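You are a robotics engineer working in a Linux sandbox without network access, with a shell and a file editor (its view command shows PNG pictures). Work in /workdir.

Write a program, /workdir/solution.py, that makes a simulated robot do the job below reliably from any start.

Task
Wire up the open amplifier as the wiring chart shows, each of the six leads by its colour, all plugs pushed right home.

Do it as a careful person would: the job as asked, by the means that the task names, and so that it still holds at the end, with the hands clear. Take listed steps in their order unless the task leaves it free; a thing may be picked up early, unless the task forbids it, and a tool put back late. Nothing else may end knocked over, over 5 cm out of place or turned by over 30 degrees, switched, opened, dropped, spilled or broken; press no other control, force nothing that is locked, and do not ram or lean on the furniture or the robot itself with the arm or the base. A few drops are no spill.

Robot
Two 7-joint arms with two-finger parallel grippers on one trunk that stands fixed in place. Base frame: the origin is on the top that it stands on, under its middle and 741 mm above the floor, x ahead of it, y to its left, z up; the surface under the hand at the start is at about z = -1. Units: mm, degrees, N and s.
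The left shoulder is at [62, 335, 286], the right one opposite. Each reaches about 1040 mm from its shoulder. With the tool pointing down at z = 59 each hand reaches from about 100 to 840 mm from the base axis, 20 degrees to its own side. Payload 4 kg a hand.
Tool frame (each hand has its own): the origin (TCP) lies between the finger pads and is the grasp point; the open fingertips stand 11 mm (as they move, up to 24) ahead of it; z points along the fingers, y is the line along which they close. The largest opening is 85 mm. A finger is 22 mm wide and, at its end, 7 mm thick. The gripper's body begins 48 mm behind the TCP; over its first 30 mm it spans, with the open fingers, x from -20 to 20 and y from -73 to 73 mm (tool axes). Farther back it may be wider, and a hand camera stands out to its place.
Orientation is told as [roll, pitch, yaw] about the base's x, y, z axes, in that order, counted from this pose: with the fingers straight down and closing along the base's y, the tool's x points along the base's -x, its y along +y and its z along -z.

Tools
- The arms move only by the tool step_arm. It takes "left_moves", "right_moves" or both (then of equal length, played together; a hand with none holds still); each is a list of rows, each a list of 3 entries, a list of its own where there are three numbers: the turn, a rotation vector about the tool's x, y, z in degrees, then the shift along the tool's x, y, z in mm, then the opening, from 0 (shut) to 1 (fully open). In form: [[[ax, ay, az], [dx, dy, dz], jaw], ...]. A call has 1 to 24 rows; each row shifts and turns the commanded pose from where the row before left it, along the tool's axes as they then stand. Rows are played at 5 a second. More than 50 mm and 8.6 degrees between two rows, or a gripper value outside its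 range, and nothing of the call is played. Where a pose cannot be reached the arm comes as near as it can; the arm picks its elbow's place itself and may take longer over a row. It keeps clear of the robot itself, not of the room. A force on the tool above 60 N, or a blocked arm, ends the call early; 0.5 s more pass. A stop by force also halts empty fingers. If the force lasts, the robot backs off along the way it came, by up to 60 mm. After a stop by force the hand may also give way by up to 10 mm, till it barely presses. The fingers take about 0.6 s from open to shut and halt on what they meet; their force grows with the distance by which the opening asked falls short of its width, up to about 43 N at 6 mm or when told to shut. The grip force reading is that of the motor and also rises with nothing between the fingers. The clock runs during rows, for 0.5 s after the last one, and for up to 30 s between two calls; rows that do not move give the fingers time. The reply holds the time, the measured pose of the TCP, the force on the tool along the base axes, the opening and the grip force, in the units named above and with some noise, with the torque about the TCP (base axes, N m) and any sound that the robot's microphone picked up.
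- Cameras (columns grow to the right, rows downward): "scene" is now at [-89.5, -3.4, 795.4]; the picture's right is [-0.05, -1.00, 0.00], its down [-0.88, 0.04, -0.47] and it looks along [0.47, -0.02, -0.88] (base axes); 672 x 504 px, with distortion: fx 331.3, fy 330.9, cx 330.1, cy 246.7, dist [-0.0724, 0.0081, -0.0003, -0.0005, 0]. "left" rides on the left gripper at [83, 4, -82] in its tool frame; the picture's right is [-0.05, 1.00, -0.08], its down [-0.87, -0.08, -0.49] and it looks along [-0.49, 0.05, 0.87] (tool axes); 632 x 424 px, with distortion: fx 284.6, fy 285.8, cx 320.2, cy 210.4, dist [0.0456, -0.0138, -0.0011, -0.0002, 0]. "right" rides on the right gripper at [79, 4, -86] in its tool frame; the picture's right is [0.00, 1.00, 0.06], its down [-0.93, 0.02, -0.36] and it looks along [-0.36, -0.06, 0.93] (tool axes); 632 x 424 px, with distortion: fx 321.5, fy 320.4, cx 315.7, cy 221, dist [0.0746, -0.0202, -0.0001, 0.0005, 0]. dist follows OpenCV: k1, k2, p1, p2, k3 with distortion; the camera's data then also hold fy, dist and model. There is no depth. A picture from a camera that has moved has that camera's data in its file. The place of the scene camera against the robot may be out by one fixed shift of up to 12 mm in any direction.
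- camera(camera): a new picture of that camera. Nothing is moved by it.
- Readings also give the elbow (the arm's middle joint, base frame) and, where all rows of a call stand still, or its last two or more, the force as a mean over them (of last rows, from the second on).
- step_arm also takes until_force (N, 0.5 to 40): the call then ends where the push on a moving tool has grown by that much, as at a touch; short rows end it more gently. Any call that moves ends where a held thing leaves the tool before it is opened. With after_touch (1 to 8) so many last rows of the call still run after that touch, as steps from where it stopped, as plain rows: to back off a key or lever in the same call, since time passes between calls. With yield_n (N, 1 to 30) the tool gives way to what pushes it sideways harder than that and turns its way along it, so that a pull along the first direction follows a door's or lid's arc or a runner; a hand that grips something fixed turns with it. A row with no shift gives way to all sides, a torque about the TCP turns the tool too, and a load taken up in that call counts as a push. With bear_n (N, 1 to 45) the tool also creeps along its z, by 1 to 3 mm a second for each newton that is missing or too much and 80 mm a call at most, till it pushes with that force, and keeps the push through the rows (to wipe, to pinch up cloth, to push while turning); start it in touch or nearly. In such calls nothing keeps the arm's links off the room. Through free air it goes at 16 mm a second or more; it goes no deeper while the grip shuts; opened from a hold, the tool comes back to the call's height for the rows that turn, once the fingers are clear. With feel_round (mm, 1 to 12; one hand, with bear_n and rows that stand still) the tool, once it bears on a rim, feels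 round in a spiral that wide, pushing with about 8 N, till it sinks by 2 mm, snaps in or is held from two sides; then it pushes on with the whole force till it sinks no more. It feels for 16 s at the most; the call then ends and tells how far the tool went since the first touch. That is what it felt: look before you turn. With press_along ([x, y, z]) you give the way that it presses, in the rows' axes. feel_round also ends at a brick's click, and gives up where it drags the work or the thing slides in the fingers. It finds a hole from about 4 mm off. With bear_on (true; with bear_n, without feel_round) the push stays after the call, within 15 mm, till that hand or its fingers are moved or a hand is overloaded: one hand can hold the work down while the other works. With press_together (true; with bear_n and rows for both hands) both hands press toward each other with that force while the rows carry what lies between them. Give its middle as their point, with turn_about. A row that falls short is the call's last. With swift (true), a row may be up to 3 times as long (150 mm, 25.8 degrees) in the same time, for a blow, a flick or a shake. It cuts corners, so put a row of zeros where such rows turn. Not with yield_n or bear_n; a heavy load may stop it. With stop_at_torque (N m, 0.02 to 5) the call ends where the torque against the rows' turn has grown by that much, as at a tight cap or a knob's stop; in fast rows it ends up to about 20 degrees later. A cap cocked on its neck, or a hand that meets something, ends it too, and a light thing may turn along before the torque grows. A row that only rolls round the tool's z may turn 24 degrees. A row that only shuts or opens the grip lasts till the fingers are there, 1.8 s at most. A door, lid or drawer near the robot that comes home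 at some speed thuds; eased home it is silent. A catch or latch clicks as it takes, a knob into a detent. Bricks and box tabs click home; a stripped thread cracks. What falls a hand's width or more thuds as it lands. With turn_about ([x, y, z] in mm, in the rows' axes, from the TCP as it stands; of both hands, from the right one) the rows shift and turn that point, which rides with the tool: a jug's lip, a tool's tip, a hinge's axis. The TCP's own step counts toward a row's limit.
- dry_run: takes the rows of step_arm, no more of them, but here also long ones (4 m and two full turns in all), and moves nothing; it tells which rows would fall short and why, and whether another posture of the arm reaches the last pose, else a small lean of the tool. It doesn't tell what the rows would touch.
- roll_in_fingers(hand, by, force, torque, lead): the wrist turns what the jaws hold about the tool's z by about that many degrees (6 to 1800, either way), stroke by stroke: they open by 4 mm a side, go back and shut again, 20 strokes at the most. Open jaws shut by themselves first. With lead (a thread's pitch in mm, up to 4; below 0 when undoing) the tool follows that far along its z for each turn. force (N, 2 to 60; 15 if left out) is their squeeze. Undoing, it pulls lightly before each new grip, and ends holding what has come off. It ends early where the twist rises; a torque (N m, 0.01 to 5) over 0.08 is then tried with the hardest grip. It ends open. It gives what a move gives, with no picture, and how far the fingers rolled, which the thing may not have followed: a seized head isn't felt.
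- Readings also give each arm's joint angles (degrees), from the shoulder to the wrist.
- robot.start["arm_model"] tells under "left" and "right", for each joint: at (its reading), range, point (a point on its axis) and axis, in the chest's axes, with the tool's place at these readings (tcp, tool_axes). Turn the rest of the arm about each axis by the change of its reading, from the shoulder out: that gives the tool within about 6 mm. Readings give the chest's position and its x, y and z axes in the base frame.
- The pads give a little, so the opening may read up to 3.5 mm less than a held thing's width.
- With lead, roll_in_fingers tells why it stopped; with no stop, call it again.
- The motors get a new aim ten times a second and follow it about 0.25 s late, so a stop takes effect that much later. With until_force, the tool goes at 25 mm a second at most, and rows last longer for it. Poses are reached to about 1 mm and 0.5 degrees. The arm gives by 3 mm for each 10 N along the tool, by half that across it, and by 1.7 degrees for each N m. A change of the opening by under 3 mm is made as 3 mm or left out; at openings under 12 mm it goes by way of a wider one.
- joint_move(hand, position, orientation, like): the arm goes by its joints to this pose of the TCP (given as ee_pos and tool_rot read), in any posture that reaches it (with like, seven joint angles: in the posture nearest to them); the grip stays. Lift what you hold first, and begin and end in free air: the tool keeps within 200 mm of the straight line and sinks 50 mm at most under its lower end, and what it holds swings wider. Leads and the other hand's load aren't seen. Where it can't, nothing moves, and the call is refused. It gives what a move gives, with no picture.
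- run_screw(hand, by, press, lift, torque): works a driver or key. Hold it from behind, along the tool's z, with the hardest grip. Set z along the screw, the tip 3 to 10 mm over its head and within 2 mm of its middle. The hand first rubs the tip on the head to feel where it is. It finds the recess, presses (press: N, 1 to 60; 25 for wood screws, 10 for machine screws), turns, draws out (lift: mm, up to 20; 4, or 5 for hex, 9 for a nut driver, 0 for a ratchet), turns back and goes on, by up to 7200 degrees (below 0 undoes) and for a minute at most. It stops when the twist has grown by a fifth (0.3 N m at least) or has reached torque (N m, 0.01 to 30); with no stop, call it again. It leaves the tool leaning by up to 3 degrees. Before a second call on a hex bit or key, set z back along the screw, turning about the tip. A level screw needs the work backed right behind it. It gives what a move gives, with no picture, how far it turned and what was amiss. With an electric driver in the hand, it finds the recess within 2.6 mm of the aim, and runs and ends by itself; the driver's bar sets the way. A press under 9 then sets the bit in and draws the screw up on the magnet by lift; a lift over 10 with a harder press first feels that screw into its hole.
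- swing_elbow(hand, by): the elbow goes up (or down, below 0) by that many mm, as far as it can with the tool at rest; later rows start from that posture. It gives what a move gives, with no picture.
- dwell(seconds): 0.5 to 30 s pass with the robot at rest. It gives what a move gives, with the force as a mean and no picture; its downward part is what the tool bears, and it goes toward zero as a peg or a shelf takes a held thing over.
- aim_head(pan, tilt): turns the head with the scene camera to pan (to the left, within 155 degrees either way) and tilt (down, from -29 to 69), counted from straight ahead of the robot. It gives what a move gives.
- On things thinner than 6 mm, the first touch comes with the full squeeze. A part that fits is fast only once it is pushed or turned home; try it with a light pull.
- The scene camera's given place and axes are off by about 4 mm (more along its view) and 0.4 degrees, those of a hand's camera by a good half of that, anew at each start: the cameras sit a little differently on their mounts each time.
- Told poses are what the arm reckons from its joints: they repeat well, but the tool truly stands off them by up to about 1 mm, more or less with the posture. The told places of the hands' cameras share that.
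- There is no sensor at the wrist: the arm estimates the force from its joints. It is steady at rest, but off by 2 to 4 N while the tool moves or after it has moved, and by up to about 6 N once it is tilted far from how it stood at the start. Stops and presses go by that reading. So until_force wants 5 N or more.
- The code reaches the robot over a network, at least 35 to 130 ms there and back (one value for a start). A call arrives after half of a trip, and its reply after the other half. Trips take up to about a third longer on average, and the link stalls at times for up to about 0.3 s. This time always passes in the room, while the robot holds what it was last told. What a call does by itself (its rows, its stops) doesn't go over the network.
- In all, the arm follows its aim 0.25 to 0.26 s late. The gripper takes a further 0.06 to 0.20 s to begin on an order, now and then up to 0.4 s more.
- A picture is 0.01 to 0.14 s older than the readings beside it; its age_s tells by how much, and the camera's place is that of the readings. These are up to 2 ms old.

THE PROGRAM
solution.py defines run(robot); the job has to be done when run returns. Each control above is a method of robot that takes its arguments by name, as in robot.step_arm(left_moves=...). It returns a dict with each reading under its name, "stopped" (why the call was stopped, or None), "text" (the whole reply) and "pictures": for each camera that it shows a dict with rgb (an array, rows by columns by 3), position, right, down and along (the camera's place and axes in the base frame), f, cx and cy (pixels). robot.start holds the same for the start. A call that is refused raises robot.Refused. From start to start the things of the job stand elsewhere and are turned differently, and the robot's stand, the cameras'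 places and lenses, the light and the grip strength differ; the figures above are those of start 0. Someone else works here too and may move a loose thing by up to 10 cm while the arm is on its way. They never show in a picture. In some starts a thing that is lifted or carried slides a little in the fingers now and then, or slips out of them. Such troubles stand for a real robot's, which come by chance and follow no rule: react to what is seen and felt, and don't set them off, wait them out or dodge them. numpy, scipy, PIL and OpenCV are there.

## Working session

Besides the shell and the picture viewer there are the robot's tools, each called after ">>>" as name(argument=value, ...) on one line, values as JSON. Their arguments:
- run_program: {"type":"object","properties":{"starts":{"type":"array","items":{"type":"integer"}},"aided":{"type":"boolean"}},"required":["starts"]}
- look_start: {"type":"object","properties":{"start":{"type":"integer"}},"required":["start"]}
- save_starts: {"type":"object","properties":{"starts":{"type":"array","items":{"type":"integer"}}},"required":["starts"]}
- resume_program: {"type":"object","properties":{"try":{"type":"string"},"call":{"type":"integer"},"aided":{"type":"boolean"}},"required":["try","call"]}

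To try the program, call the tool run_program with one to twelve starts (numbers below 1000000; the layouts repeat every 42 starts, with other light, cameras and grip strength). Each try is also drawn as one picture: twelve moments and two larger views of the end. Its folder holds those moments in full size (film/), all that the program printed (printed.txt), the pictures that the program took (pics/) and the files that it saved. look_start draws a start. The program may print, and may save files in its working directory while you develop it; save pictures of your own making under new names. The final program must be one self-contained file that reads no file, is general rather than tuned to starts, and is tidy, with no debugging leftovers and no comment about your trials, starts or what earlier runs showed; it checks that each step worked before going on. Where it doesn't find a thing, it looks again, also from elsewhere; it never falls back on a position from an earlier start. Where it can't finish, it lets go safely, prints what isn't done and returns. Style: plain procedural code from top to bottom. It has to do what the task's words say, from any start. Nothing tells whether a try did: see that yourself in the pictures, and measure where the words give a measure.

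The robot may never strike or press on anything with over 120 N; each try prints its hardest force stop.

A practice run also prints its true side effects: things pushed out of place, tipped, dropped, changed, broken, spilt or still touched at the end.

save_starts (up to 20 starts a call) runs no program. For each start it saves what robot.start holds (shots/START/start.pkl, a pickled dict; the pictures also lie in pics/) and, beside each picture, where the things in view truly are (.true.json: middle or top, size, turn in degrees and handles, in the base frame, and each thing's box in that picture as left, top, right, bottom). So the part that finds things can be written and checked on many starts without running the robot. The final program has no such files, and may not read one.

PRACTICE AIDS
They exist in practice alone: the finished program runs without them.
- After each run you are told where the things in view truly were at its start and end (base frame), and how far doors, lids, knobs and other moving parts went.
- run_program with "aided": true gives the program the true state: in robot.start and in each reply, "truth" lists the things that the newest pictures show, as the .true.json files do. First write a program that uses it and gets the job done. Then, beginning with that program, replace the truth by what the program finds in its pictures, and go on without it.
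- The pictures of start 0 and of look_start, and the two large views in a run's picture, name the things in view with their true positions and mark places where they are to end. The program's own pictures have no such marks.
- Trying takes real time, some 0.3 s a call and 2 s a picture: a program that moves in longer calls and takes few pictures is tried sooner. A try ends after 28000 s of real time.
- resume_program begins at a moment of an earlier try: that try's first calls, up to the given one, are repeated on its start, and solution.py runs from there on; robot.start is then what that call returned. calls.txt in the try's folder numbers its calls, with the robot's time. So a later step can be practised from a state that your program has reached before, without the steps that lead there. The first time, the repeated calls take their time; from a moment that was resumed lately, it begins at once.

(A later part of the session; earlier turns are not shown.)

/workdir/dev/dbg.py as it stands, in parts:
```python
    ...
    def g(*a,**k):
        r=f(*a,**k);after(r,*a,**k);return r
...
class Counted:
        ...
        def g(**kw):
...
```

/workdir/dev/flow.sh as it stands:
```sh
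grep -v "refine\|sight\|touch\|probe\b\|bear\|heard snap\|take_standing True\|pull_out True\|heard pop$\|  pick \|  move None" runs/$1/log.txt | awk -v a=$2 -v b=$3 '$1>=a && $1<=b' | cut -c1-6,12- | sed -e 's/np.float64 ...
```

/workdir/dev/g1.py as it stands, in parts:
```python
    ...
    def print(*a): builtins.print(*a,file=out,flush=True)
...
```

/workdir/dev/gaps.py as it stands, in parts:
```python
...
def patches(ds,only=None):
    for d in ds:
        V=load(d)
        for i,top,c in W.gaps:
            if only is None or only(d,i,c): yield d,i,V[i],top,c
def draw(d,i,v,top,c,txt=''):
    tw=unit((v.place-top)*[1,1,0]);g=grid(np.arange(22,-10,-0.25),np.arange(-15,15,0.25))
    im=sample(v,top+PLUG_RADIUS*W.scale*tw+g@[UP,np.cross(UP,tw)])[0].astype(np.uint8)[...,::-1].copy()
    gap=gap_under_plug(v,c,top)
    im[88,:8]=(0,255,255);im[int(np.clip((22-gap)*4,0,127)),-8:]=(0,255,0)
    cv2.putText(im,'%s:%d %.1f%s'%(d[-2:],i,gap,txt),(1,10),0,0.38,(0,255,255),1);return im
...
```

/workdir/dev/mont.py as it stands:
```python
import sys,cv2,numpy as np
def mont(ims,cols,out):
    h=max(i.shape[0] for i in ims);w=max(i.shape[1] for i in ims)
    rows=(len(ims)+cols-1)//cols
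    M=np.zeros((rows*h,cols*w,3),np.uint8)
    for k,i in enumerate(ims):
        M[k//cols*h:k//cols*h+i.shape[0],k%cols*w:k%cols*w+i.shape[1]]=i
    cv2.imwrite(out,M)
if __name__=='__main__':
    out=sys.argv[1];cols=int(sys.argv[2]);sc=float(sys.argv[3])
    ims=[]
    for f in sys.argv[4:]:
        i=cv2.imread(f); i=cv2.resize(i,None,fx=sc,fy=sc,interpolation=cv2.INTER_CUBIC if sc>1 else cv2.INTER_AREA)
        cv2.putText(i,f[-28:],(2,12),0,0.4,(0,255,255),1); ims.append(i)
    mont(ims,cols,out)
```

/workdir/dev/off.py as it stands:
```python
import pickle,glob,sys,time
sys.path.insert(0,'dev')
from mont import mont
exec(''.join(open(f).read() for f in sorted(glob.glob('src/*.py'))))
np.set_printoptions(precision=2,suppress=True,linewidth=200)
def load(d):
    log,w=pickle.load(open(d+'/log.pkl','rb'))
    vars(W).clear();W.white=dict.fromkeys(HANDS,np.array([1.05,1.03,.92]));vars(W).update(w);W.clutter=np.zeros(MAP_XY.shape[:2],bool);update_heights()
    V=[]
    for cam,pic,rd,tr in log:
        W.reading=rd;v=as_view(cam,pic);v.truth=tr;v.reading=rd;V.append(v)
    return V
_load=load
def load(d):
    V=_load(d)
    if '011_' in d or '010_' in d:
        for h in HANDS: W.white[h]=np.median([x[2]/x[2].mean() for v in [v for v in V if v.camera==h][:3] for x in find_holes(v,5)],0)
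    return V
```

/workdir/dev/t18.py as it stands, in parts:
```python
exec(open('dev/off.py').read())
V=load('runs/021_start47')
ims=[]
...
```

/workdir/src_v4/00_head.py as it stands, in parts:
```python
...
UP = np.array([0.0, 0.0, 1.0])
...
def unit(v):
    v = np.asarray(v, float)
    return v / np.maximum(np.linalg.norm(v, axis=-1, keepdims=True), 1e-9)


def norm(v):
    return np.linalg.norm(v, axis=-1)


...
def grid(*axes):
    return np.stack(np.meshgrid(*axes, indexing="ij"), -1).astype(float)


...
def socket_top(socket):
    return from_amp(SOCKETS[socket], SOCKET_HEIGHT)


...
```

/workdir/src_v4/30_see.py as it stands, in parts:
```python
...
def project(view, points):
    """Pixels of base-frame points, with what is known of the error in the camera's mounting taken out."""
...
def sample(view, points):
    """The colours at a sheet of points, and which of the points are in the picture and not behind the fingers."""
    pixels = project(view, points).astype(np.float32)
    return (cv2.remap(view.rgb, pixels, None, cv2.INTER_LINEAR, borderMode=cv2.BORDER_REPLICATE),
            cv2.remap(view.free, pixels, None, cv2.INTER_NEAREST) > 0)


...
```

```bash
cd /workdir; cat /tmp/t25.txt; cat dev/gaps.py; grep -h "GAP" runs/026*/log.txt | awk '{print $5}' | sort -n | uniq -c | awk '{printf "%s:%s ",$2,$1}'; echo; grep "GAP" runs/02[56]*/log.txt | awk '$6>=1.2' | cut -c1-120
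```

```text
42 [357.  38.]  -5 | y5 r2 g6 b6 w7 p7 =34 | y5 r2 g6 w8 b6 p7 =34 | w2 y5 r1 g2 b1 p1 77s
43 [370. -16.]   1 | y4 r4 g4 b7 w6 p8 =32 | y4 r4 g4 b7 p8 w6 =32 | w1 y4 r2 g1 b2 p2 74s
44 [327. -25.]   2 | y2 r5 g7 b7 w8 p7 =37 | y2 r5 g7 w8 b7 p7 =37 | w1 y2 r2 g2 b1 p2 72s
45 [312.  16.]  -7 | y5 r4 g7 b7 w8 p8 =39 | y5 r4 g7 b7 p8 w8 =39 | w3 y5 r3 g2 b1 p2 72s
46 [338.  18.]  -2 | y3 r3 g5 b6 w6 p6 =30 | y3 r3 g5 w7 b6 p6 =30 | w2 y3 r1 g2 b1 p2 77s
47 [376.  25.]  -3 | y2 r3 g5 b6 w7 p7 =30 | y2 r3 g5 w7 b6 p7 =30 | w1 y2 r2 g2 b1 p2 78s
48 [342.  42.]   6 | y2 r3 g5 b5 w6 p5 =25 | y2 r3 g5 w6 b4 p5 =25 | w2 y2 r2 g1 b1 p2 74s
49 [244.  20.]   3 | y3 r9 g10 b8 w12 p10 =53 | w3 g7 y9 r12 b8 p10 =49 | w3 y3 r6 g4 b2 p2 70s
50 [313. 441.]   4 | y9 r11 g14 b9 w8 p6 =57 | g9 y10 r13 b9 w8 p6 =54 | w3 y9 r8 g9 b6 p2 55s
51 [329.  29.]  10 | y5 r4 g6 b5 w8 p5 =33 | y5 r4 g6 w8 b5 p5 =33 | w2 y5 r2 g1 b1 p1 72s
52 [340. 246.]   1 | y12 r2 g8 b5 w14 p5 =45 | y12 w5 r2 g8 b5 p5 =37 | w2 y12 r1 g1 b1 p1 69s
53 [365.  79.]  -6 | y4 r2 g5 b5 w7 p5 =28 | y4 r2 g5 w7 b5 p5 =28 | w2 y4 r1 g2 b1 p1 72s
exec(open('dev/off.py').read())
def patches(ds,only=None):
    for d in ds:
        V=load(d)
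        for i,top,c in W.gaps:
            if only is None or only(d,i,c): yield d,i,V[i],top,c
def draw(d,i,v,top,c,txt=''):
    tw=unit((v.place-top)*[1,1,0]);g=grid(np.arange(22,-10,-0.25),np.arange(-15,15,0.25))
    im=sample(v,top+PLUG_RADIUS*W.scale*tw+g@[UP,np.cross(UP,tw)])[0].astype(np.uint8)[...,::-1].copy()
    gap=gap_under_plug(v,c,top)
    im[88,:8]=(0,255,255);im[int(np.clip((22-gap)*4,0,127)),-8:]=(0,255,0)
    cv2.putText(im,'%s:%d %.1f%s'%(d[-2:],i,gap,txt),(1,10),0,0.38,(0,255,255),1);return im
if len(sys.argv)>1: mont([draw(*a) for a in patches(sys.argv[1:])],11,'/tmp/m.png')
-1.0:2 -0.8:1 -0.6:5 -0.4:11 -0.2:19 0.0:43 0.2:25 0.4:23 0.6:15 0.8:4 1.0:3 1.2:2 1.6:1 2.0:1 4.8:1 9.4:1 
runs/025_start84/log.txt:  412  482     GAP #34 5.6 ([323.0, -5.0, 60.0], 7) 14.33
runs/025_start84/log.txt:  429  518     GAP #35 1.2 ([324.0, -5.0, 56.0], 4) 10.33
runs/025_start84/log.txt:  640  770     GAP #50 5.0 ([279.0, -4.0, 58.0], 4) 13.36
runs/025_start84/log.txt: 1424 1802     GAP #105 5.2 None None
runs/025_start84/log.txt: 1624 2172     GAP #114 4.0 ([375.0, -94.0, 56.0], 1) 9.85
runs/025_start92/log.txt:  380  434     GAP #32 5.6 ([285.0, 392.0, 61.0], 7) 14.84
runs/025_start92/log.txt:  642  714     GAP #49 5.4 ([344.0, 419.0, 61.0], 10) 14.88
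runs/025_start92/log.txt:  679  786     GAP #50 7.2 ([342.0, 420.0, 61.0], 17) 14.88
runs/025_start92/log.txt:  805  981     GAP #58 6.0 ([343.0, 419.0, 61.0], 10) 14.85
runs/025_start92/log.txt:  857 1062     GAP #59 4.6 ([343.0, 420.0, 61.0], 15) 14.85
runs/025_start92/log.txt: 1000 1268     GAP #66 4.8 ([344.0, 418.0, 61.0], 8) 15.03
runs/025_start92/log.txt: 1097 1471     GAP #67 5.8 ([343.0, 420.0, 61.0], 13) 15.03
runs/025_start92/log.txt: 1229 1706     GAP #75 4.8 ([345.0, 418.0, 61.0], 6) 15.3
runs/025_start92/log.txt: 1310 1911     GAP #76 8.8 ([344.0, 427.0, 62.0], 30) 16.3
runs/026_start55/log.txt: 1942 2191     GAP #146 4.8 ([265.0, -18.0, 43.0], 2) 6.68
runs/026_start60/log.txt: 1368 1700     GAP #105 9.4 ([313.0, 102.0, 41.0], 0) 7.8
runs/026_start61/log.txt: 2268 2824     GAP #165 1.6 None None
runs/026_start90/log.txt:  572  556     GAP #50 1.2 ([320.0, -3.0, 44.0], 2) 12.88
runs/026_start92/log.txt: 1554 2076     GAP #108 2.0 None None
runs/026_start92/log.txt: 1839 2456     GAP #126 1.2 None None
```

```bash
cd /workdir && cat > /tmp/g.py <<'E'
import sys;sys.argv=sys.argv[:1]
exec(open('dev/gaps.py').read())
sel={'55':[146],'60':[105],'61':[165,190],'90':[50],'92':[108,126]}
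ims=[draw(*a) for a in patches(sorted(glob.glob('runs/026*')),lambda d,i,c:i in sel.get(d[-2:],[]) or c=='white' and d[-2:] in('54','56','58','59','95'))]
ims+=[draw(*a) for a in patches(['runs/025_start84'],lambda d,i,c:i in(34,35,50,80,105,114))]
ims+=[draw(*a) for a in patches(['runs/025_start92'],lambda d,i,c:i in(32,49,66,75))]
mont([cv2.resize(i,None,fx=1.3,fy=1.3) for i in ims],8,'/tmp/m.png')
E
python /tmp/g.py
```

```text
(no output)
```

View /tmp/m.png

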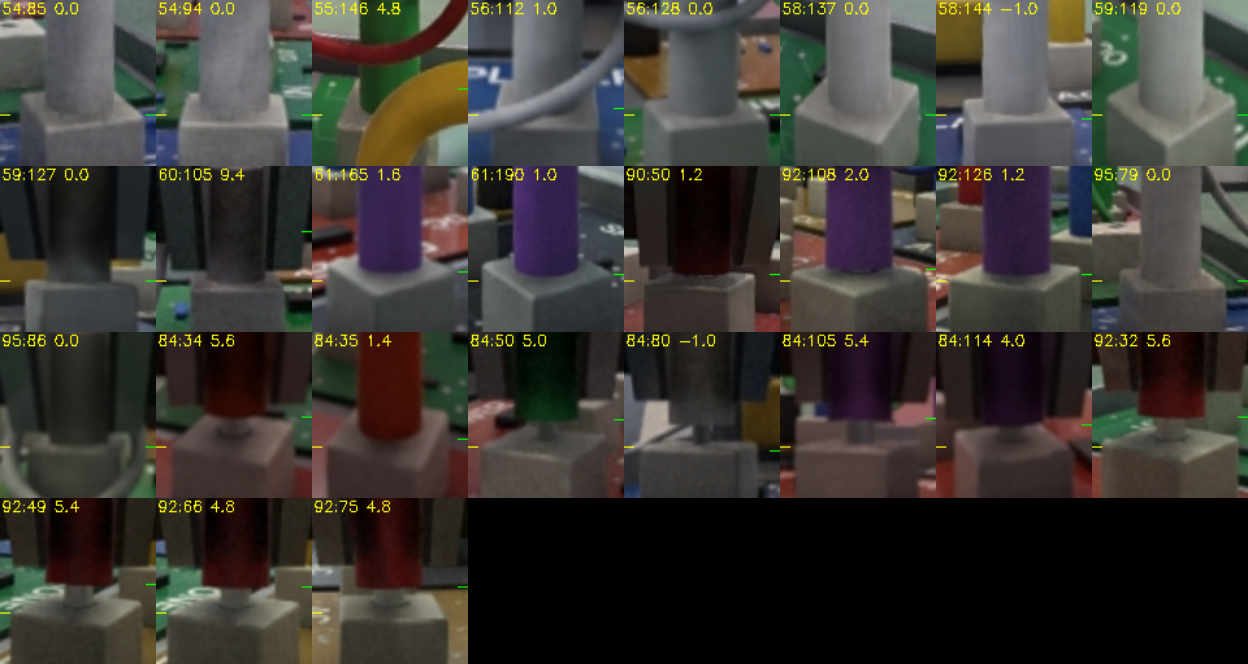

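```bash
cd /workdir && grep -B2 "bear 35.0 False" runs/026*/log.txt | grep "bear" | sed -e 's/runs.026_start//; s/.log.txt//; s/\.0\b//g; s/  */ /g; s/,None//g' | cut -c1-330
```

```text
54- 560 626 bear 16 False [-0.4 -0.3 4.3] 1.6 ([366, 224, 63], 3) | 0,8.1,4,1 -0.2,7.8,6,1 0.1,7.4,8,1 0.1,7.3,10,1 0.4,5.4,9,1 -0.1,5.2,12,2 0.1,4.9,13,2 -0.2,4.5,15,2 -0.3,4.3,17,2 -0.3,4.4,5,2 -0.4,4.3,2,3
54: 599 704 bear 35 False [-8.7 0.2 22.4] 3.1 ([365, 225, 60], 6) | -12.1,29.9,6,7 -11.8,28.2,7,8 -12.6,25.3,7,9 -12.6,25.3,10,9 -12.8,25.2,14,10 -13.5,25.5,17,11 -13.5,25.4,19,11 -13.5,25.2,21,11 -13.1,24.9,24,11 -13.1,24.6,26,11 -13.1,24.6,30,11 -13.5,24.3,33,11 -13.5,24.2,36,11 -9.1,24.5,21,5 -6.8,23,14,2 -7,22.9,12,3 -7.2,22
56- 638 782 bear 16 False [-0.4 -0.6 5. ] 2.4 ([264, -67, 61], 4) | -0.5,11,1,3 -0,9.7,5,3 -0.2,9,8,3 -0.6,6.6,5,4 -0.6,5.7,8,4 -0.6,5.4,9,4 -0.5,5.2,13,4 -0.5,5.1,15,4 -0.5,5,18,4 -0.4,5,3,4
56: 665 818 bear 35 False [-6.2 -0.4 27.6] -0.3 ([265, -67, 61], 4) | -8.8,32.1,8,4 -8.9,32.1,15,4 -8.8,32.1,19,4 -7.7,31,21,4 -6.7,29.2,26,4 -6.1,28.3,28,4 -6.1,28,33,4 -6.1,27.9,36,4 -6.1,27.9,12,4 -6.1,27.8,18,4 -6.1,27.9,22,4 -6.1,27.9,27,4 -6.1,27.9,34,4 -6.2,27.8,38,4 -6,27.7,14,4 -6.1,27.7,13,4 -6.2,27.6,11,4 -6.2,27.6,13
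56- 987 1233 bear 16 False [-0.8 -0.2 2.4] -0.6 ([370, -108, 62], 4) | -0.1,7.2,6,1 -0,6,7,1 0,4.4,8,2 0.1,3.9,10,1 -0.3,3.2,13,3 -0.6,2.7,14,3 -0.8,2.5,17,3 -0.8,2.4,0,4
56: 1016 1305 bear 35 False [-4.9 0.4 22.7] -1.7 ([370, -107, 60], 6) | -9.3,29.4,9,5 -10.1,29.3,16,6 -10.3,29.2,21,6 -9.3,28,22,7 -8.2,26,24,7 -8.8,24.8,26,9 -9,24.6,30,9 -9,24.5,35,9 -8.7,24.5,11,9 -7.9,24.7,10,8 -6.3,24.7,12,6 -6.3,24.7,19,6 -6.1,24.7,23,5 -5.3,23,25,6 -5.2,23,30,6 -5.2,22.9,34,6 -5.2,22.8,39,6 -4.9,22.7,14,6
56- 1474 1817 bear 16 False [-1.1 -0.1 2.5] -0.7 ([279, 110, 60], 3) | -0.4,9.5,3,1 -0.3,8.7,4,1 -0.2,7.5,5,1 0.1,5.5,6,1 0.2,5,9,1 -0.4,4,12,1 -0.6,3.6,13,1 -0.6,3.2,16,1 -1.1,2.7,17,2 -1.1,2.5,-1,3
56: 1499 1878 bear 35 False [-6.5 0.3 25.3] -0.5 ([279, 110, 60], 3) | -9.4,32.2,10,3 -9.7,32.2,18,3 -9.7,32.1,23,3 -8.2,29.8,23,3 -7.4,28,24,3 -7.1,26.3,26,3 -6.8,25.7,31,3 -6.8,25.5,39,3 -6.7,25.4,10,3 -6.7,25.4,14,3 -6.8,25.5,18,3 -6.7,25.5,26,3 -6.8,25.5,30,3 -6.8,25.4,35,3 -6.5,25.3,13,3 -6.5,25.2,13,3 -6.5,25.2,11,3 -6.5,2
58- 335 400 bear 16 False [-0.1 -0.3 3.4] 2.7 ([373, 86, 57], 4) | -0.3,6.5,8,4 -0.4,6.5,11,4 0,4.3,10,4 0,4.2,12,4 -0,3.8,15,4 -0.1,3.4,17,4 -0.1,3.4,1,4
58: 370 473 bear 35 False [-13.9 -0.1 17.1] 3.6 ([371, 86, 56], 11) | -10.2,23.8,9,6 -10.1,23.5,12,6 -10.5,23.4,16,6 -10.7,23,19,6 -10.8,22.4,21,7 -11.5,22.1,24,6 -11.7,22,26,6 -12,21.5,30,6 -12.1,21.3,32,7 -12,21.3,37,7 -9.9,21.2,11,11 -9.8,21.3,12,11 -9.9,21.3,13,11 -9.8,21.3,13,11 -9.8,21.3,10,11 -9.8,21.3,15,11 -9.8,21.3,19,
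60: 1384 1739 bear 35 False [-11.4 0.3 19.1] 4.7 ([313, 102, 41], 1) | -10.5,19.9,5,1 -10.9,19,11,1 -11,19,16,1 -11,19.1,19,1 -11,19.1,26,1 -11.1,19.1,30,1 -11,19.1,34,1 -11.1,19.1,38,1 -11.3,19.1,13,1 -11.4,19.1,1,1
61- 1335 1587 bear 16 False [-0.7 0.1 2.6] -1.5 ([366, -44, 60], 4) | -0.5,7.8,6,1 0.6,5.7,5,2 0.6,5.3,7,2 0.7,4.7,9,1 0.7,4.3,12,1 -0.4,3.5,15,3 -0.9,2.7,17,4 -0.7,2.6,-1,4
61: 1367 1663 bear 35 False [-5.9 1.8 27.3] -0.9 ([365, -43, 59], 9) | -8.1,31.5,7,7 -8.6,31.3,11,7 -8.8,30.9,15,8 -8.7,30.3,19,8 -8.1,29.3,22,9 -8.8,28.6,27,10 -8.7,28.3,30,10 -8.3,27.6,34,10 -7.9,26.9,36,10 -7.1,26.7,14,10 -6.8,27,12,10 -5.5,27.2,11,8 -5.1,27.2,15,7 -5,26.9,21,6 -4.5,26.1,23,7 -4,25.2,26,7 -4.2,24.6,31,8 -4.8,
61: 2146 2642 bear 35 False [-3.9 -0.2 23.4] -2 None | -8.6,26,10 -8.7,25.8,15 -9.2,25.5,19 -9.6,25.4,24 -9.4,25.3,29 -9.5,25.4,33 -9.5,25.4,37 -4,24.3,12 -4.2,24.2,16 -4.4,23.5,20 -4.2,22.9,23 -4.1,22.1,26 -3.3,20.9,31 -2.9,20.1,34 -3,19.8,38 -2.6,19.6,17 -3.4,21.1,12 -3.5,21.2,11 -3.6,21.2,13 -3.7,21.4,11 -3.8,21.3,18 -3.9,21.
89- 311 326 bear 16 False [-0.4 -0.1 4.1] 3.3 ([406, 51, 61], 2) | -0.5,7.7,6,1 -0.5,7.7,8,1 -0,5.6,9,1 -0,5.3,11,1 -0.1,4.6,14,1 -0.4,4.2,15,1 -0.3,4.1,17,1 -0.4,4.1,1,2
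89: 345 383 bear 35 False [-7.1 0.5 22.4] 1.1 ([405, 52, 59], 7) | -10.7,30.9,6,4 -10.4,28.8,6,6 -9.8,26.4,5,7 -10.6,24.9,8,9 -11.1,24.6,14,10 -11.5,24.5,17,11 -12,24.3,19,12 -12,24.3,23,12 -12,24.3,27,12 -12,24.1,33,12 -12.1,24.2,35,12 -5,22.7,14,1 -5.3,22.5,13,2 -5.5,22.6,13,3 -5.5,22.6,11,3 -6.2,22.8,13,4 -6.4,22.8,16,5 -6.8,
90- 641 633 bear 16 False [0.7 0.3 4. ] 2.1 ([371, 22, 47], 1) | -0.6,7.3,9,1 -0.2,7,11,1 0.8,5.2,11,1 0.9,4.8,14,1 0.7,4.6,15,1 0.9,4,19,1 0.7,4,2,1
90: 675 708 bear 35 False [-5.2 0.2 23.9] -0.1 ([369, 20, 46], 10) | -8.5,28,5,8 -8.3,25.8,7,11 -9.4,25.7,11,13 -9.5,25.7,14,14 -10.2,25.2,20,15 -10.4,25.1,25,16 -10.5,24.9,28,16 -10.5,24.9,33,16 -10.2,24.8,36,15 -1.1,23.2,12,4 -1.8,22.9,12,5 -2.5,22.9,12,6 -3.1,22.9,12,8 -3.4,22.9,12,8 -3.8,22.8,16,9 -4.3,22.7,20,10 -4.4,22.6,2
92: 1056 1324 bear 35 False [-0.9 1.4 1.4] 2.2 ([347, 359, 62], 18) | -7.5,26,3,10 -7.7,25.8,7,11 -8.3,25.8,8,12 -8.6,25.8,10,12 -8.8,25.7,13,13 -9,25.7,15,13 -9.2,25.8,17,13 -9.3,25.8,20,13 -9.9,25.7,22,14 -10.1,25.7,24,15 -0.9,1.5,2,18 -0.9,1.4,2,18
```

```bash
cd /workdir && cat > dev/t26.py <<'E'
import sys,re,numpy as np
rows=[]
for d in sys.argv[1:]:
    side=None;pend=None
    for l in open(d+'/log.txt'):
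        m=re.search(r'route sock (\d+) side (-?\d+) way (\S+)',l)
        if m: sock,side,first=int(m[1]),np.radians(int(m[2])),m[3]!='False'
        m=re.search(r'bear 16.0 False \[\s*(\S+).*\(\[(\S+), (\S+), (\S+)\], (\d+)',l)
        if m: b16=(float(m[1]),int(m[5]))
        m=re.search(r'touch 14 \[\s*(\S+).*\(\[(\S+), (\S+), (\S+)\], (\d+)',l)
        if m: t14=(np.array([float(m[2]),float(m[3])]),int(m[5]))
        m=re.search(r'bear 35.0 (\w+) .*\(\[(\S+), (\S+), (\S+)\], (\d+)\) \| (.*)',l)
        if m:
            tr=[x.split(',') for x in m[6].split()];pre=[]
            for x in tr:
                if '!' in x[3] or x[3]=='None' or pre and pre[-1][1]>33: break
                pre.append((float(x[0]),float(x[2]),int(x[3])))
            if pre: pend=[sock,first,m[1]=='True',pre[-1][1]>33,b16[1],t14[1],pre[-1][2],(t14[0]-[float(m[2]),float(m[3])])@[np.cos(side),np.sin(side)],pre[-1][0]-pre[0][0]]
        m=re.search(r'PUSH.*probes (\d+).*lean (\d+)',l)
        if m and pend: rows.append([int(m[2]),int(m[1])]+pend);pend=None
r=np.array(rows,float);np.set_printoptions(precision=2,suppress=True)
print('lean n probes sock first ok wiggled t16 t14 tpre disp drift')
for lean in np.unique(r[:,0]):
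    s=r[r[:,0]==lean];print(lean,len(s),s[:,1:].mean(0),sorted(s[:,8].astype(int).tolist()))
for a,b in((0,3),(3,5),(5,7),(7,30)):
    s=r[(r[:,7]>=a)&(r[:,7]<b)];print(a,b,len(s),s[:,1:].mean(0))
E
python dev/t26.py runs/026*
```

```text
lean n probes sock first ok wiggled t16 t14 tpre disp drift
35.0 23 [ 1.22  5.48  0.3   0.74  0.48  2.78  4.04  5.61 -0.26  0.42] [1, 2, 2, 2, 2, 2, 3, 3, 3, 3, 3, 3, 4, 4, 4, 7, 8, 8, 9, 10, 13, 15, 18]
40.0 11 [ 1.09  5.45  0.45  0.91  0.27  1.55  2.64  5.09 -0.18 -0.43] [2, 2, 3, 4, 4, 5, 6, 6, 6, 6, 12]
45.0 14 [ 1.    4.71  0.5   0.86  0.36  1.93  3.    4.36 -0.49 -0.17] [1, 1, 1, 2, 3, 3, 3, 4, 4, 5, 6, 8, 9, 11]
50.0 7 [ 1.57  3.86  0.43  1.    0.29  2.57  3.    3.86 -0.11 -0.01] [2, 3, 3, 3, 4, 4, 8]
55.0 19 [ 1.37  4.42  0.84  0.95  0.16  2.68  3.05  3.26 -0.48 -0.09] [1, 1, 1, 1, 2, 2, 2, 3, 3, 3, 3, 3, 3, 3, 4, 5, 7, 7, 8]
0 3 30 [ 1.03  4.63  0.47  0.97  0.03  1.4   1.4   2.47 -0.05 -0.12]
3 5 28 [ 1.18  3.46  0.64  0.86  0.61  2.96  3.36  4.29 -0.43  0.28]
5 7 8 [ 1.88  7.25  0.5   0.88  0.25  2.62  5.5   7.25 -0.44 -0.52]
7 30 8 [ 1.5   8.62  0.25  0.5   0.5   3.88  7.88 10.38 -0.97  0.1 ]
```

```bash
cd /workdir && cat > dev/t27.py <<'E'
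import sys,re,numpy as np
for d in sys.argv[1:]:
    out={}
    for l in open(d+'/log.txt'):
        m=re.search(r'GAP #\d+ (\S+) \(\[(\S+), (\S+), (\S+)\], (\d+)',l)
        if 'GAP' in l: g=m and (int(float(m[4])),int(m[5]))
        m=re.search(r'PUSH (\d+) True.*shoulder (\d)',l)
        if m and g: out.setdefault(int(m[1])<4,[]).append('%d%s/%d'%(g[0],'s' if m[2]=='1' else '',g[1]))
    print(d[-2:],' '.join(out[True]),' | ',' '.join(out[False]))
E
python dev/t27.py runs/026*; python - <<'E'
exec(open('/workdir/dev/off.py').read())
V=load('runs/026_start90');a=V[50].rgb[120:260,250:400]
V=load('runs/026_start92');b=V[108].rgb[100:240,250:400]
cv2.imwrite('/tmp/m.png',cv2.resize(np.clip(np.hstack([a*2,b*1.5]),0,255).astype(np.uint8)[::-1,::-1,::-1],None,fx=4,fy=4,interpolation=cv2.INTER_CUBIC))
E
```

```text
54 55s/1 55/1 56s/2 55s/2  |  58s/4 58s/2 58s/1 58s/4 58/1 58/3
55 43/2 43/1 43s/1 43/1  |  45/0 45/1 45s/1 45s/2 45/2 45/1
56 55s/1 56s/1 55s/1 55s/0  |  58/0 58s/1 58/1 58/0 58/1 58s/1
57 53s/2 53s/1 54s/1 53/0  |  56/0 56/1 56/1 56/0 56/4 56s/3 56s/2 56/1
58 50/1 50/2 50s/2 50s/1  |  53s/5 52/0 52/1 52/2 53s/4 52s/4
59 49/1 49/1 49s/0 49/1  |  51/0 51s/2 51s/2 51/1 51/1 51s/2
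60 41/0 41/1 41/0 41s/1  |  43s/2 43s/0 43/1 43s/0 43/1 43s/1 43/0
61 54/1 54s/0 54s/2 54s/1  |  56s/4 56/0 56/1 56/2 56/3 56/1 56s/1
89 54/1 54/2 54s/0 54/1  |  56/0 56s/1 56s/3 56/1 56s/1 56s/0
90 40/1 40/1 40s/2 40/2 41s/2  |  44/2 43s/1 43/4 42/0 43s/1 43s/2 42s/1 42s/0 43/3 43/1
92 55s/2 54s/2 54s/2 54s/1  |  57/1 57/0 57s/3 57s/0 57/3 57s/2 6/97
95 40/1 40/0 40s/0 40/1  |  42/0 42s/4 42s/2 42s/0 42s/3 42/1
```

View /tmp/m.png

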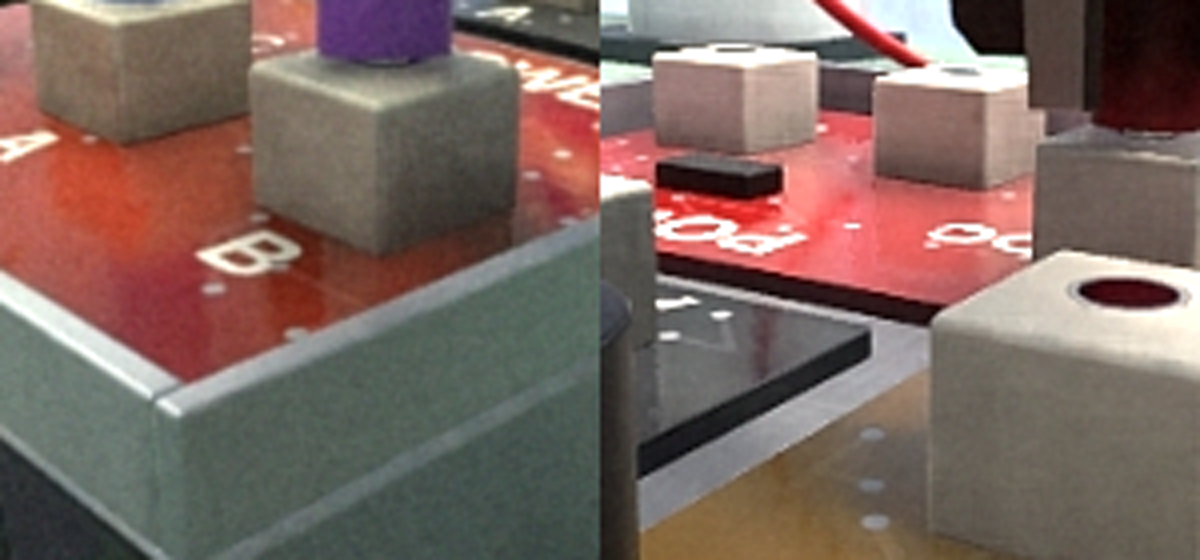

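```bash
cd /workdir && awk '$1>=555 && $1<=600' runs/026_start90/log.txt | grep -v "^right\|^chest\|^head\|sight"| sed -e 's/\.0\b//g; s/  */ /g' | cut -c1-330; sh dev/flow.sh 026_start90 600 1440 150 | grep -v "take_up \[\|GAP"
```

```text
 562 541 touch 16 [0.1 5.7 8.5] 4.6 ([324, -8, 51], 2)
 566 546 probe [-0.2 -0.1 6.8] 4.7 ([320, -3, 50], 2)
 570 553 heard snap
 572 555 bear 16 True [-0.1 0.2 0.7] -1.2 ([320, -3, 44], 2) | -0.4,6,7,2 -0.1,5.5,9,2 -0.2,5,11,1 -0.2,4.2,13,1 -0.2,3.7,15,1 -0.1,2.2,15,1 -0,0.7,16,1! -0,0.7,16,1 -0.1,0.7,-1,2
 572 556 GAP #50 1.2 ([320, -3, 44], 2) 12.88
 572 556 PUSH 4 True left probes 1 shoulder 0 lean 40 tip 1.78 err (array([0., 0., 6.]), 2, 2) call 246
 599 575 pick ('left', '[190. -65. -1.] h172 t10 s1.80', 'lean 35 gap 20 cost 2.2 onward 0 sock 9')
 599 575 find red pick #53 ['[190. -65. -1.] h172 t10 s1.80'] [([320, -3, 44], 2), ([189, -65, -1], 80)]
 613 route sock 9 side 50 way False [ 11 57 0 96 -50 71 -25] 0 rank 0/1
 681 PUSH 9 False left probes 1 shoulder 1 lean 35 tip 3.9 call 333
 730 find red pick #59 ['[202 -64 1] h-168 t26 s1.71'] [([321,-3,44],0),([202,-64,1],63)]
 740 route sock 9 side -40 way False [ 20 58 0 86 -44 73 -32] 0.1 rank 0/11
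 782 take_standing False 0
 782 PUSH 9 False right probes 1 shoulder 1 lean 40 tip 8.2 call 390
 793 no view right [370.8 22.4 -3.3]
 793 no view left [370.8 22.4 -3.3]
 793 no view right [370.8 22.4 -3.3]
 793 no view left [370.8 22.4 -3.3]
 821 PULL ('right',4,(45),(16.24302791640626))
 821 find red pull #66 [] [([321,-3,44],1),([359,21,39],83)]
 839 route sock 4 side 0 way (156,223) [ 33 61 0 72 -23 87 -24] 2.2 rank 0/18
 904 PUSH 4 True right probes 1 shoulder 1 lean 45 tip 8.2 call 452
 924 PULL ('right',4,(45),(17.995115067522537))
 924 find red pull #74 ['[224 -1 -3] h106 t0 s1.72'] [([321,-3,43],1),([223,1,-2],83)]
 941 route sock 4 side 119 way (-84,223) [75 56 -0 84 31 77 28] 4 rank 0/18
 992 PUSH 4 True right probes 1 shoulder 0 lean 45 tip 8.2 call 497
 1010 move ('right','[ 331 -140 -1] h-18 t11 s1.80','back 12 lean 0 flip 1 cost 6.7',([ 392.9,-151.1,17.5]))
 1010 find red move #81 ['[ 331 -140 -1] h-18 t11 s1.80'] [([321,-4,43],4),([331,-141,-1],80)]
 1051 PULL ('left',4,(40),(19.243027916406263))
 1051 find red pull #84 ['[ 367 -127 1] h-18 t22 s1.80'] [([321,-4,43],3),([367,-126,0],68)]
 1073 route sock 4 side 10 way (156,223) [ 29 62 0 74 -29 87 -26] 5.2 rank 0/7
 1124 PUSH 4 True left probes 1 shoulder 0 lean 40 tip 1.25 call 561
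 1150 find red pick #91 ['[207 24 -1] h129 t10 s1.77'] [([321,-3,42],0),([207,24,-1],79)]
 1168 route sock 9 side -40 way False [ 19 61 -0 84 -46 77 -30] 1.2 rank 0/4
 1208 take_standing False 0
 1208 PUSH 9 False right probes 1 shoulder 1 lean 35 tip 3.49 call 615
 1218 no view right [370.8 22.4 -3.3]
 1218 no view left [370.8 22.4 -3.3]
 1218 no view right [370.8 22.4 -3.3]
 1218 no view left [370.8 22.4 -3.3]
 1245 PULL ('right',4,(55),(19.348487059158202))
 1245 find red pull #98 [] [([321,-3,42],1),([356,26,37],94)]
 1263 route sock 4 side 29 way (-156,223) [ 45 58 -0 70 -8 86 -11] 5.3 rank 0/22
 1332 PUSH 4 True right probes 3 shoulder 1 lean 55 tip 3.49 call 684
 1354 find red pick #106 ['[180 -58 -0] h152 t16 s1.75'] [([321,-3,43],1),([179,-57,0],73)]
 1374 route sock 9 side 90 way False [60 61 -0 63 16 88 24] 0 rank 0/23
 1414 PUSH 9 True right probes 1 shoulder 1 lean 55 tip 5.01 call 741
 1435 find green pick #113 ['[ 392 -189 -3] h137 t0 s1.78','[ 418 -260 -3] h131 t0 s1.78'] [([390,-187,-3],90),([415,-257,-3],90)]
```

```bash
cd /workdir && python dev/t8.py runs/021* runs/02[2-5]* runs/026* 2>&1 | cut -c1-150; cat dev/t8.py | head -20
```

```text
tart42 1.025 0:9.1/0 1:9.1/0 3:-37.9/86 5:12.1/1 6:-38.9/90 7:12.1/1 8:12.1/0 10:12.1/0 11:-38.9/90
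tart43 1.070 0:8.7/0 1:8.7/0 2:8.7/0 3:8.7/0 4:11.7/2 5:11.7/1 7:11.7/1 8:11.7/1 9:11.7/1 10:11.7/0
tart44 1.049 0:8.3/0 1:8.3/0 2:8.3/0 3:9.3/0 4:12.3/1 5:11.3/0 7:11.3/1 8:11.3/0 9:11.3/0 10:11.3/1
tart45 1.013 0:8.4/1 1:8.4/0 2:8.4/0 3:8.4/0 4:10.4/0 5:10.4/1 7:10.4/0 8:10.4/1 9:10.4/1 10:10.4/0
tart46 0.944 0:8.2/0 1:8.2/0 2:8.2/0 3:8.2/0 4:10.2/0 5:10.2/1 7:10.2/1 8:10.2/0 9:10.2/1 10:10.2/1
tart47 1.057 0:9.8/1 1:9.8/0 2:9.8/0 3:9.8/0 4:11.8/0 5:11.8/0 7:-3.2/51 9:13.8/0 10:11.8/0
tart48 0.939 0:8.8/0 1:7.8/0 2:7.8/0 3:8.8/1 4:10.8/2 5:10.8/1 7:10.8/1 8:9.8/1 10:10.8/0
tart49 0.995 0:7.8/0 1:7.8/0 2:7.8/0 3:7.8/0 4:9.8/0 5:9.8/0 7:10.8/0 8:9.8/0 9:9.8/0 10:10.8/0
tart50 1.075 0:8.3/0 1:8.3/0 2:8.3/0 3:8.3/0 4:11.3/0 5:11.3/0 8:12.3/3 9:11.3/0 10:11.3/0 11:-29.7/45
tart51 0.980 0:7.8/0 1:7.8/0 2:7.8/0 3:7.8/0 4:10.8/1 5:10.8/1 7:9.8/1 8:9.8/0 9:9.8/0 10:10.8/0
tart52 1.005 0:9.1/0 1:9.1/0 2:9.1/0 3:9.1/0 4:11.1/0 5:11.1/0 7:12.1/0 8:11.1/1 9:11.1/0 10:11.1/1
tart53 0.942 0:-34.6/88 6:-8.6/90 7:-35.6/90 9:11.4/2 10:10.4/0 11:-35.6/90
Traceback (most recent call last):
  File "/workdir/dev/t8.py", line 6, in <module>
    tr=log[-1][3]
       ~~~^^^^
IndexError: list index out of range
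exec(open('dev/off.py').read())
import sys
for d in sys.argv[1:]:
    log,w=pickle.load(open(d+'/log.pkl','rb'))
    vars(W).update(w)
    tr=log[-1][3]
    out={}
    for t in tr:
        if t['name'].endswith('plug'):
            c=np.array(t['centre']);s=np.argmin(norm(socket_top(np.arange(12))[:,:2]-c[:2]))
            out[int(s)]=(round(c[2]-socket_top(s)[2],1),t.get('tilt'))
    print(d[-6:],'%.3f'%W.scale,' '.join('%d:%.1f/%d'%(s,*out[s]) for s in sorted(out)))
print([t for t in tr if 'white' in t['name'] or 'amp' in t['name']])
```

```bash
cd /workdir && grep -n -B9 -A3 "PUSH 9 True" runs/021_start47/log.txt | cut -c1-150; python - <<'E'
exec(open('/workdir/dev/off.py').read())
V=load('runs/021_start47');ims=[]
for i,v in list(enumerate(V))[30:]:
    p=socket_top(9)+5*UP;u=project(v,p);d=norm(v.place-p)
    if 60<u[0]<570 and 60<u[1]<360 and d<260 and v.free[int(u[1]),int(u[0])] and unit(v.place-p)[2]<0.8:
        tw=unit(v.place-p);l=unit(np.cross(UP,tw));g=grid(np.arange(60,-30,-0.4),np.arange(-40,40,0.4))
        im=sample(v,p+g@[np.cross(tw,l),l])[0].astype(np.uint8)[...,::-1].copy();cv2.putText(im,str(i),(2,12),0,0.5,(0,255,255));ims.append(im)
mont(ims[::max(1,len(ims)//12)][:12],6,'/tmp/m.png')
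E
```

```text
174- 1147 1342     refine #98 (array([ 0.7, -0.1]), 0)
175- 1152 1346   take_up [ 8.4 -0.  33.1] back 19.3 gap 13.7 33.8 tip z 4.37 ([181.0, -53.0, 6.0], 83) call 659
176- 1152 1346   route sock 9 side 40 way False [ 17.  58.  -0.  80. -41.  78. -35.] 0.4 rank 0/3
177- 1160 1363     sight #99 [ 0.6 -0.1 -0.5] [1, 2, 3, 6, 8, 9, 10, 11]
178- 1161 1368     sight #100 [ 0.8  0.  -0.3] [8, 9, 10]
179- 1165 1375     touch 16 [0.4 4.9 9.6] 9.7 ([406.0, -7.0, 66.0], 1)
180- 1168 1381     probe [-0.3  0.3  8.1] 9.3 ([403.0, -4.0, 65.0], 1)
181- 1176 1393   heard snap
182- 1177 1393     bear 19 12.6 peak 25.9 [ 0.9  0.  -6. ] 9.1 ([403.0, -3.0, 58.0], 2)
183: 1177 1393   PUSH 9 True left probes 1 shoulder 0 lean 40.0 tip 4.37 err (array([-0.6,  0.8,  7. ]), 1, 2) call 683
184- 1186 1402   pick ('right', '[ 372. -222.    4.] h112 t0 s1.72', 'lean 55 gap 22 cost 6.4 onward 4.7 sock 3')
185- 1203 1413 find green True #103 ['[ 370. -221.    4.] h109 t0 s1.80', '[ 329. -227.    4.] h106 t0 s1.80'] [([328.0, -223.0, 4.0], 90), ([369.0, -
186- 1203 1415   pick ('right', '[ 370. -221.    4.] h109 t0 s1.80', 'lean 55 gap 22 cost 6.4 onward 4.7 sock 3')
```

View /tmp/m.png

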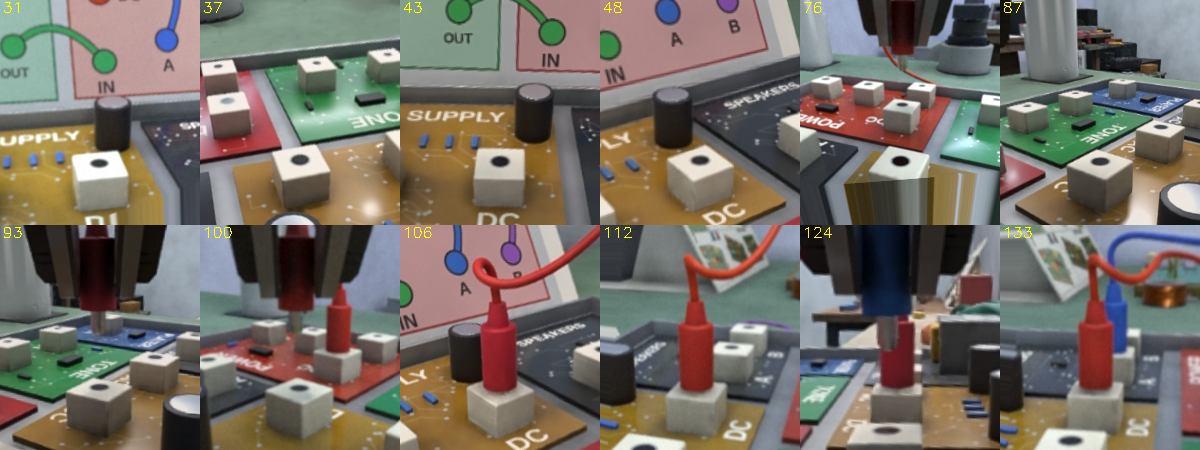

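```bash
cd /workdir && for r in "90 735 782" "90 1165 1208" "92 1000 1060"; do set -- $r; awk -v a=$2 -v b=$3 '$1>=a && $1<=b' runs/026_start$1/log.txt | grep -v "^right\|^chest\|^head"| sed -e 's/\.0\b//g; s/  */ /g' | cut -c1-300; echo; done; grep -B8 "probes 11" runs/026*/log.txt | grep -v probe.\\[ | cut -c1-150;  grep -B14 "probes 11" runs/026_start{59,95}/log.txt | cut -c25-150
```

```text
 735 771 refine #60 (array([0.1, 0.3]), 0)
 740 774 take_up [ 7.7 -0. 31. ] back 19.3 gap 12 38 tip z 8.2 ([202, -63, 1], 63) call 357
 740 775 route sock 9 side -40 way False [ 20. 58. 0. 86. -44. 73. -32.] 0.1 rank 0/11
 754 804 sight #61 [-0.4 -0.1 -0.1] [3, 5, 6, 7, 8, 9, 10]
 755 807 sight #62 [-0.4 0. -0.1] [5, 8, 9, 10]
 759 813 touch 16 [0.5 4.4 8.2] 5.5 ([368, 19, 51], 1)
 762 818 probe [-0.4 -0.4 6.8] 5.4 ([371, 23, 50], 1)
 769 828 bear 16 False [ 0. -0.2 3.7] 0.2 ([371, 22, 47], 1) | -0.3,6.4,6,1 -0.1,6.3,8,1 -0,6.1,10,1 0.1,5,10,1 0.1,4.6,13,1 0.2,4.1,15,1 0.2,3.7,17,1 0.1,3.7,5,1 0,3.7,0,1
 778 841 touch 14 [-9.4 -0.7 15.1] 1.3 ([372, 22, 52], 13)
 782 849 take_standing False 0
 782 849 PUSH 9 False right probes 1 shoulder 1 lean 40 tip 8.2 err (array([ 7.1, -8.6, 11. ]), 1, 82) call 390

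 1168 1319 take_up [ 9. -0. 30.] back 19.3 gap 12 38 tip z 3.49 ([207, 24, -1], 79) call 584
 1168 1319 route sock 9 side -40 way False [ 19. 61. -0. 84. -46. 77. -30.] 1.2 rank 0/4
 1181 1343 sight #93 [-0.8 0.4 -0.1] [3, 5, 7, 8, 9, 10]
 1182 1346 sight #94 [-0.9 0.4 -0.1] [8, 9, 10]
 1187 1353 touch 16 [0.2 5.2 8.7] 5.2 ([367, 19, 51], 2)
 1190 1358 probe [-0.1 -0.2 7.1] 3.3 ([371, 23, 50], 2)
 1195 1366 bear 16 False [-0.2 0.1 4.4] 1.9 ([370, 23, 47], 2) | -0.1,6.7,5,2 0.1,6.5,7,2 0.1,6.3,11,1 0.1,6.1,13,1 -0.1,4.8,13,1 -0.1,4.4,16,1 -0.2,4.4,2,2
 1204 1379 touch 14 [-8. 0.9 17.9] 4 ([369, 22, 50], 19)
 1208 1383 take_standing False 0
 1208 1383 PUSH 9 False right probes 1 shoulder 1 lean 35 tip 3.49 err (array([13.4, -7.3, 13. ]), 2, 94) call 615

 1010 1238 sight #76 [ 1. -0.3 -0.2] [10, 11]
 1011 1241 sight #77 [ 0.8 0.8 -1. ] [10, 11]
 1016 1249 touch 16 [0.4 4.7 9.6] 3 ([345, 354, 67], 2)
 1019 1255 probe [-0.6 0.2 8.6] 3.8 ([349, 355, 66], 2)
 1026 1269 probe [ 1.8 -0.2 8.3] 3.8 ([350, 353, 66], 3)
 1037 1287 bear 16 False [2.2 0.2 4. ] 2.9 ([349, 353, 61], 1) | -0.6,8.5,4,2 -0.6,8.6,6,2 -0.6,8.5,7,2 -0.7,8.5,9,2 -0.7,8.5,10,2 -1.3,8.5,12,3 1.8,8.3,4,3 1.7,8.2,5,3 1.4,7.9,7,3 1.5,7.9,8,3 1.1,7.4,8,2 1,7.2,8,2 1.5,5.1,7,0 1.6,5,8,0 1.6,4.9,11,0 1.6,4.7,12,0 1.6,4.3,15,0 1.6,4,16,1 1.8,3.9,7,1 2
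 1045 1307 STOP step_arm stopped in row 1 (right hand): the held thing left the tool; the commanded pose is now the measured one
 1046 1307 touch 14 [-7.5 -0.3 26. ] 2.8 ([349, 357, 62], 10)
 1056 1324 bear 35 False [-0.9 1.4 1.4] 2.2 ([347, 359, 62], 18) | -7.5,26,3,10 -7.7,25.8,7,11 -8.3,25.8,8,12 -8.6,25.8,10,12 -8.8,25.7,13,13 -9,25.7,15,13 -9.2,25.8,17,13 -9.3,25.8,20,13 -9.9,25.7,22,14 -10.1,25.7,24,15 -0.9,1.5,2,18 -0.9,1.4,2,18
 1060 1328 take_standing True 14.1

runs/026_start59/log.txt:  822  879   PUSH 9 False left probes 11 shoulder 0 lean 45.0 tip 0.75 err (array([-0.8,  5. ,  0. ]), 9, 14) call 431
--
runs/026_start61/log.txt: 2509 3232   PUSH 11 False left probes 11 shoulder 0 lean 45.0 tip 1.04 err None call 1397
--
runs/026_start95/log.txt: 1276 1710   PUSH 6 False left probes 11 shoulder 0 lean 45.0 tip 1.96 err None call 680
-  783  799     sight #66 [ 0.4 -0.1  0.3] [1, 2, 6, 8, 9, 10, 11]
-  784  802     sight #67 [ 0.4 -0.1  0.2] [1, 2, 6, 9, 10, 11]
-  788  809     touch 16 [ 0.8  5.2 15.5] 4.1 ([363.0, -85.0, 60.0], 9)
-  791  815     probe [-0.2  0.4 15.5] 7.0 ([361.0, -80.0, 60.0], 9)
-  794  822     probe [ 2.9  0.1 15.5] 7.0 ([363.0, -79.0, 60.0], 10)
-  797  828     probe [-2.7  1.2 15.6] 6.3 ([359.0, -81.0, 60.0], 10)
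-  800  834     probe [ 1.3  2.3 15.5] 5.0 ([363.0, -82.0, 60.0], 11)
-  803  841     probe [-1.3 -2.2 15.2] 4.7 ([359.0, -78.0, 60.0], 11)
-  806  847     probe [ 1.7 -2.6 15.4] 6.1 ([362.0, -77.0, 60.0], 11)
-  809  854     probe [-1.5  2.6 15.4] 5.4 ([361.0, -83.0, 60.0], 12)
-  812  860     probe [ 5.4  0.  15.3] 5.0 ([366.0, -78.0, 60.0], 12)
-  815  867     probe [-5.8  0.1 14.9] 6.0 ([356.0, -81.0, 60.0], 12)
-  818  873     probe [-0.6  4.8 15.1] 8.0 ([363.0, -84.0, 60.0], 14)
-  822  879     probe [ 0.3 -4.8 15.2] 4.1 ([360.0, -75.0, 60.0], 14)
:  822  879   PUSH 9 False left probes 11 shoulder 0 lean 45.0 tip 0.75 err (array([-0.8,  5. ,  0. ]), 9, 14) call 431

- 1225 1605     sight #91 [-0.2  1.1  0.6] [6]
- 1226 1608     sight #92 [-0.2  1.   0.6] [11, 6]
- 1231 1618     touch 16 [0.3 4.7 7.6] 5.5 None
- 1234 1625     probe [ 0.3 -0.4  7.1] 7.2 None
- 1238 1632     probe [ 2.7 -0.2  7.5] 8.4 None
- 1241 1639     probe [-2.9 -0.4  6.4] 6.0 None
- 1247 1650     probe [1.4 2.9 7.3] 7.4 None
- 1250 1657     probe [-1.5 -2.2  7.2] 7.1 None
- 1253 1663     probe [ 1.6 -1.9  7.3] 8.6 None
- 1256 1670     probe [-1.6  2.   6.4] 6.4 None
- 1262 1682     probe [5.3 0.3 7.2] 9.5 None
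- 1265 1689     probe [-5.   0.4  6.8] 7.1 None
- 1270 1699     probe [-0.2  4.2  7. ] 4.8 None
- 1273 1706     probe [ 0.1 -4.9  6.9] 4.9 None
: 1276 1710   PUSH 6 False left probes 11 shoulder 0 lean 45.0 tip 1.96 err None call 680
```

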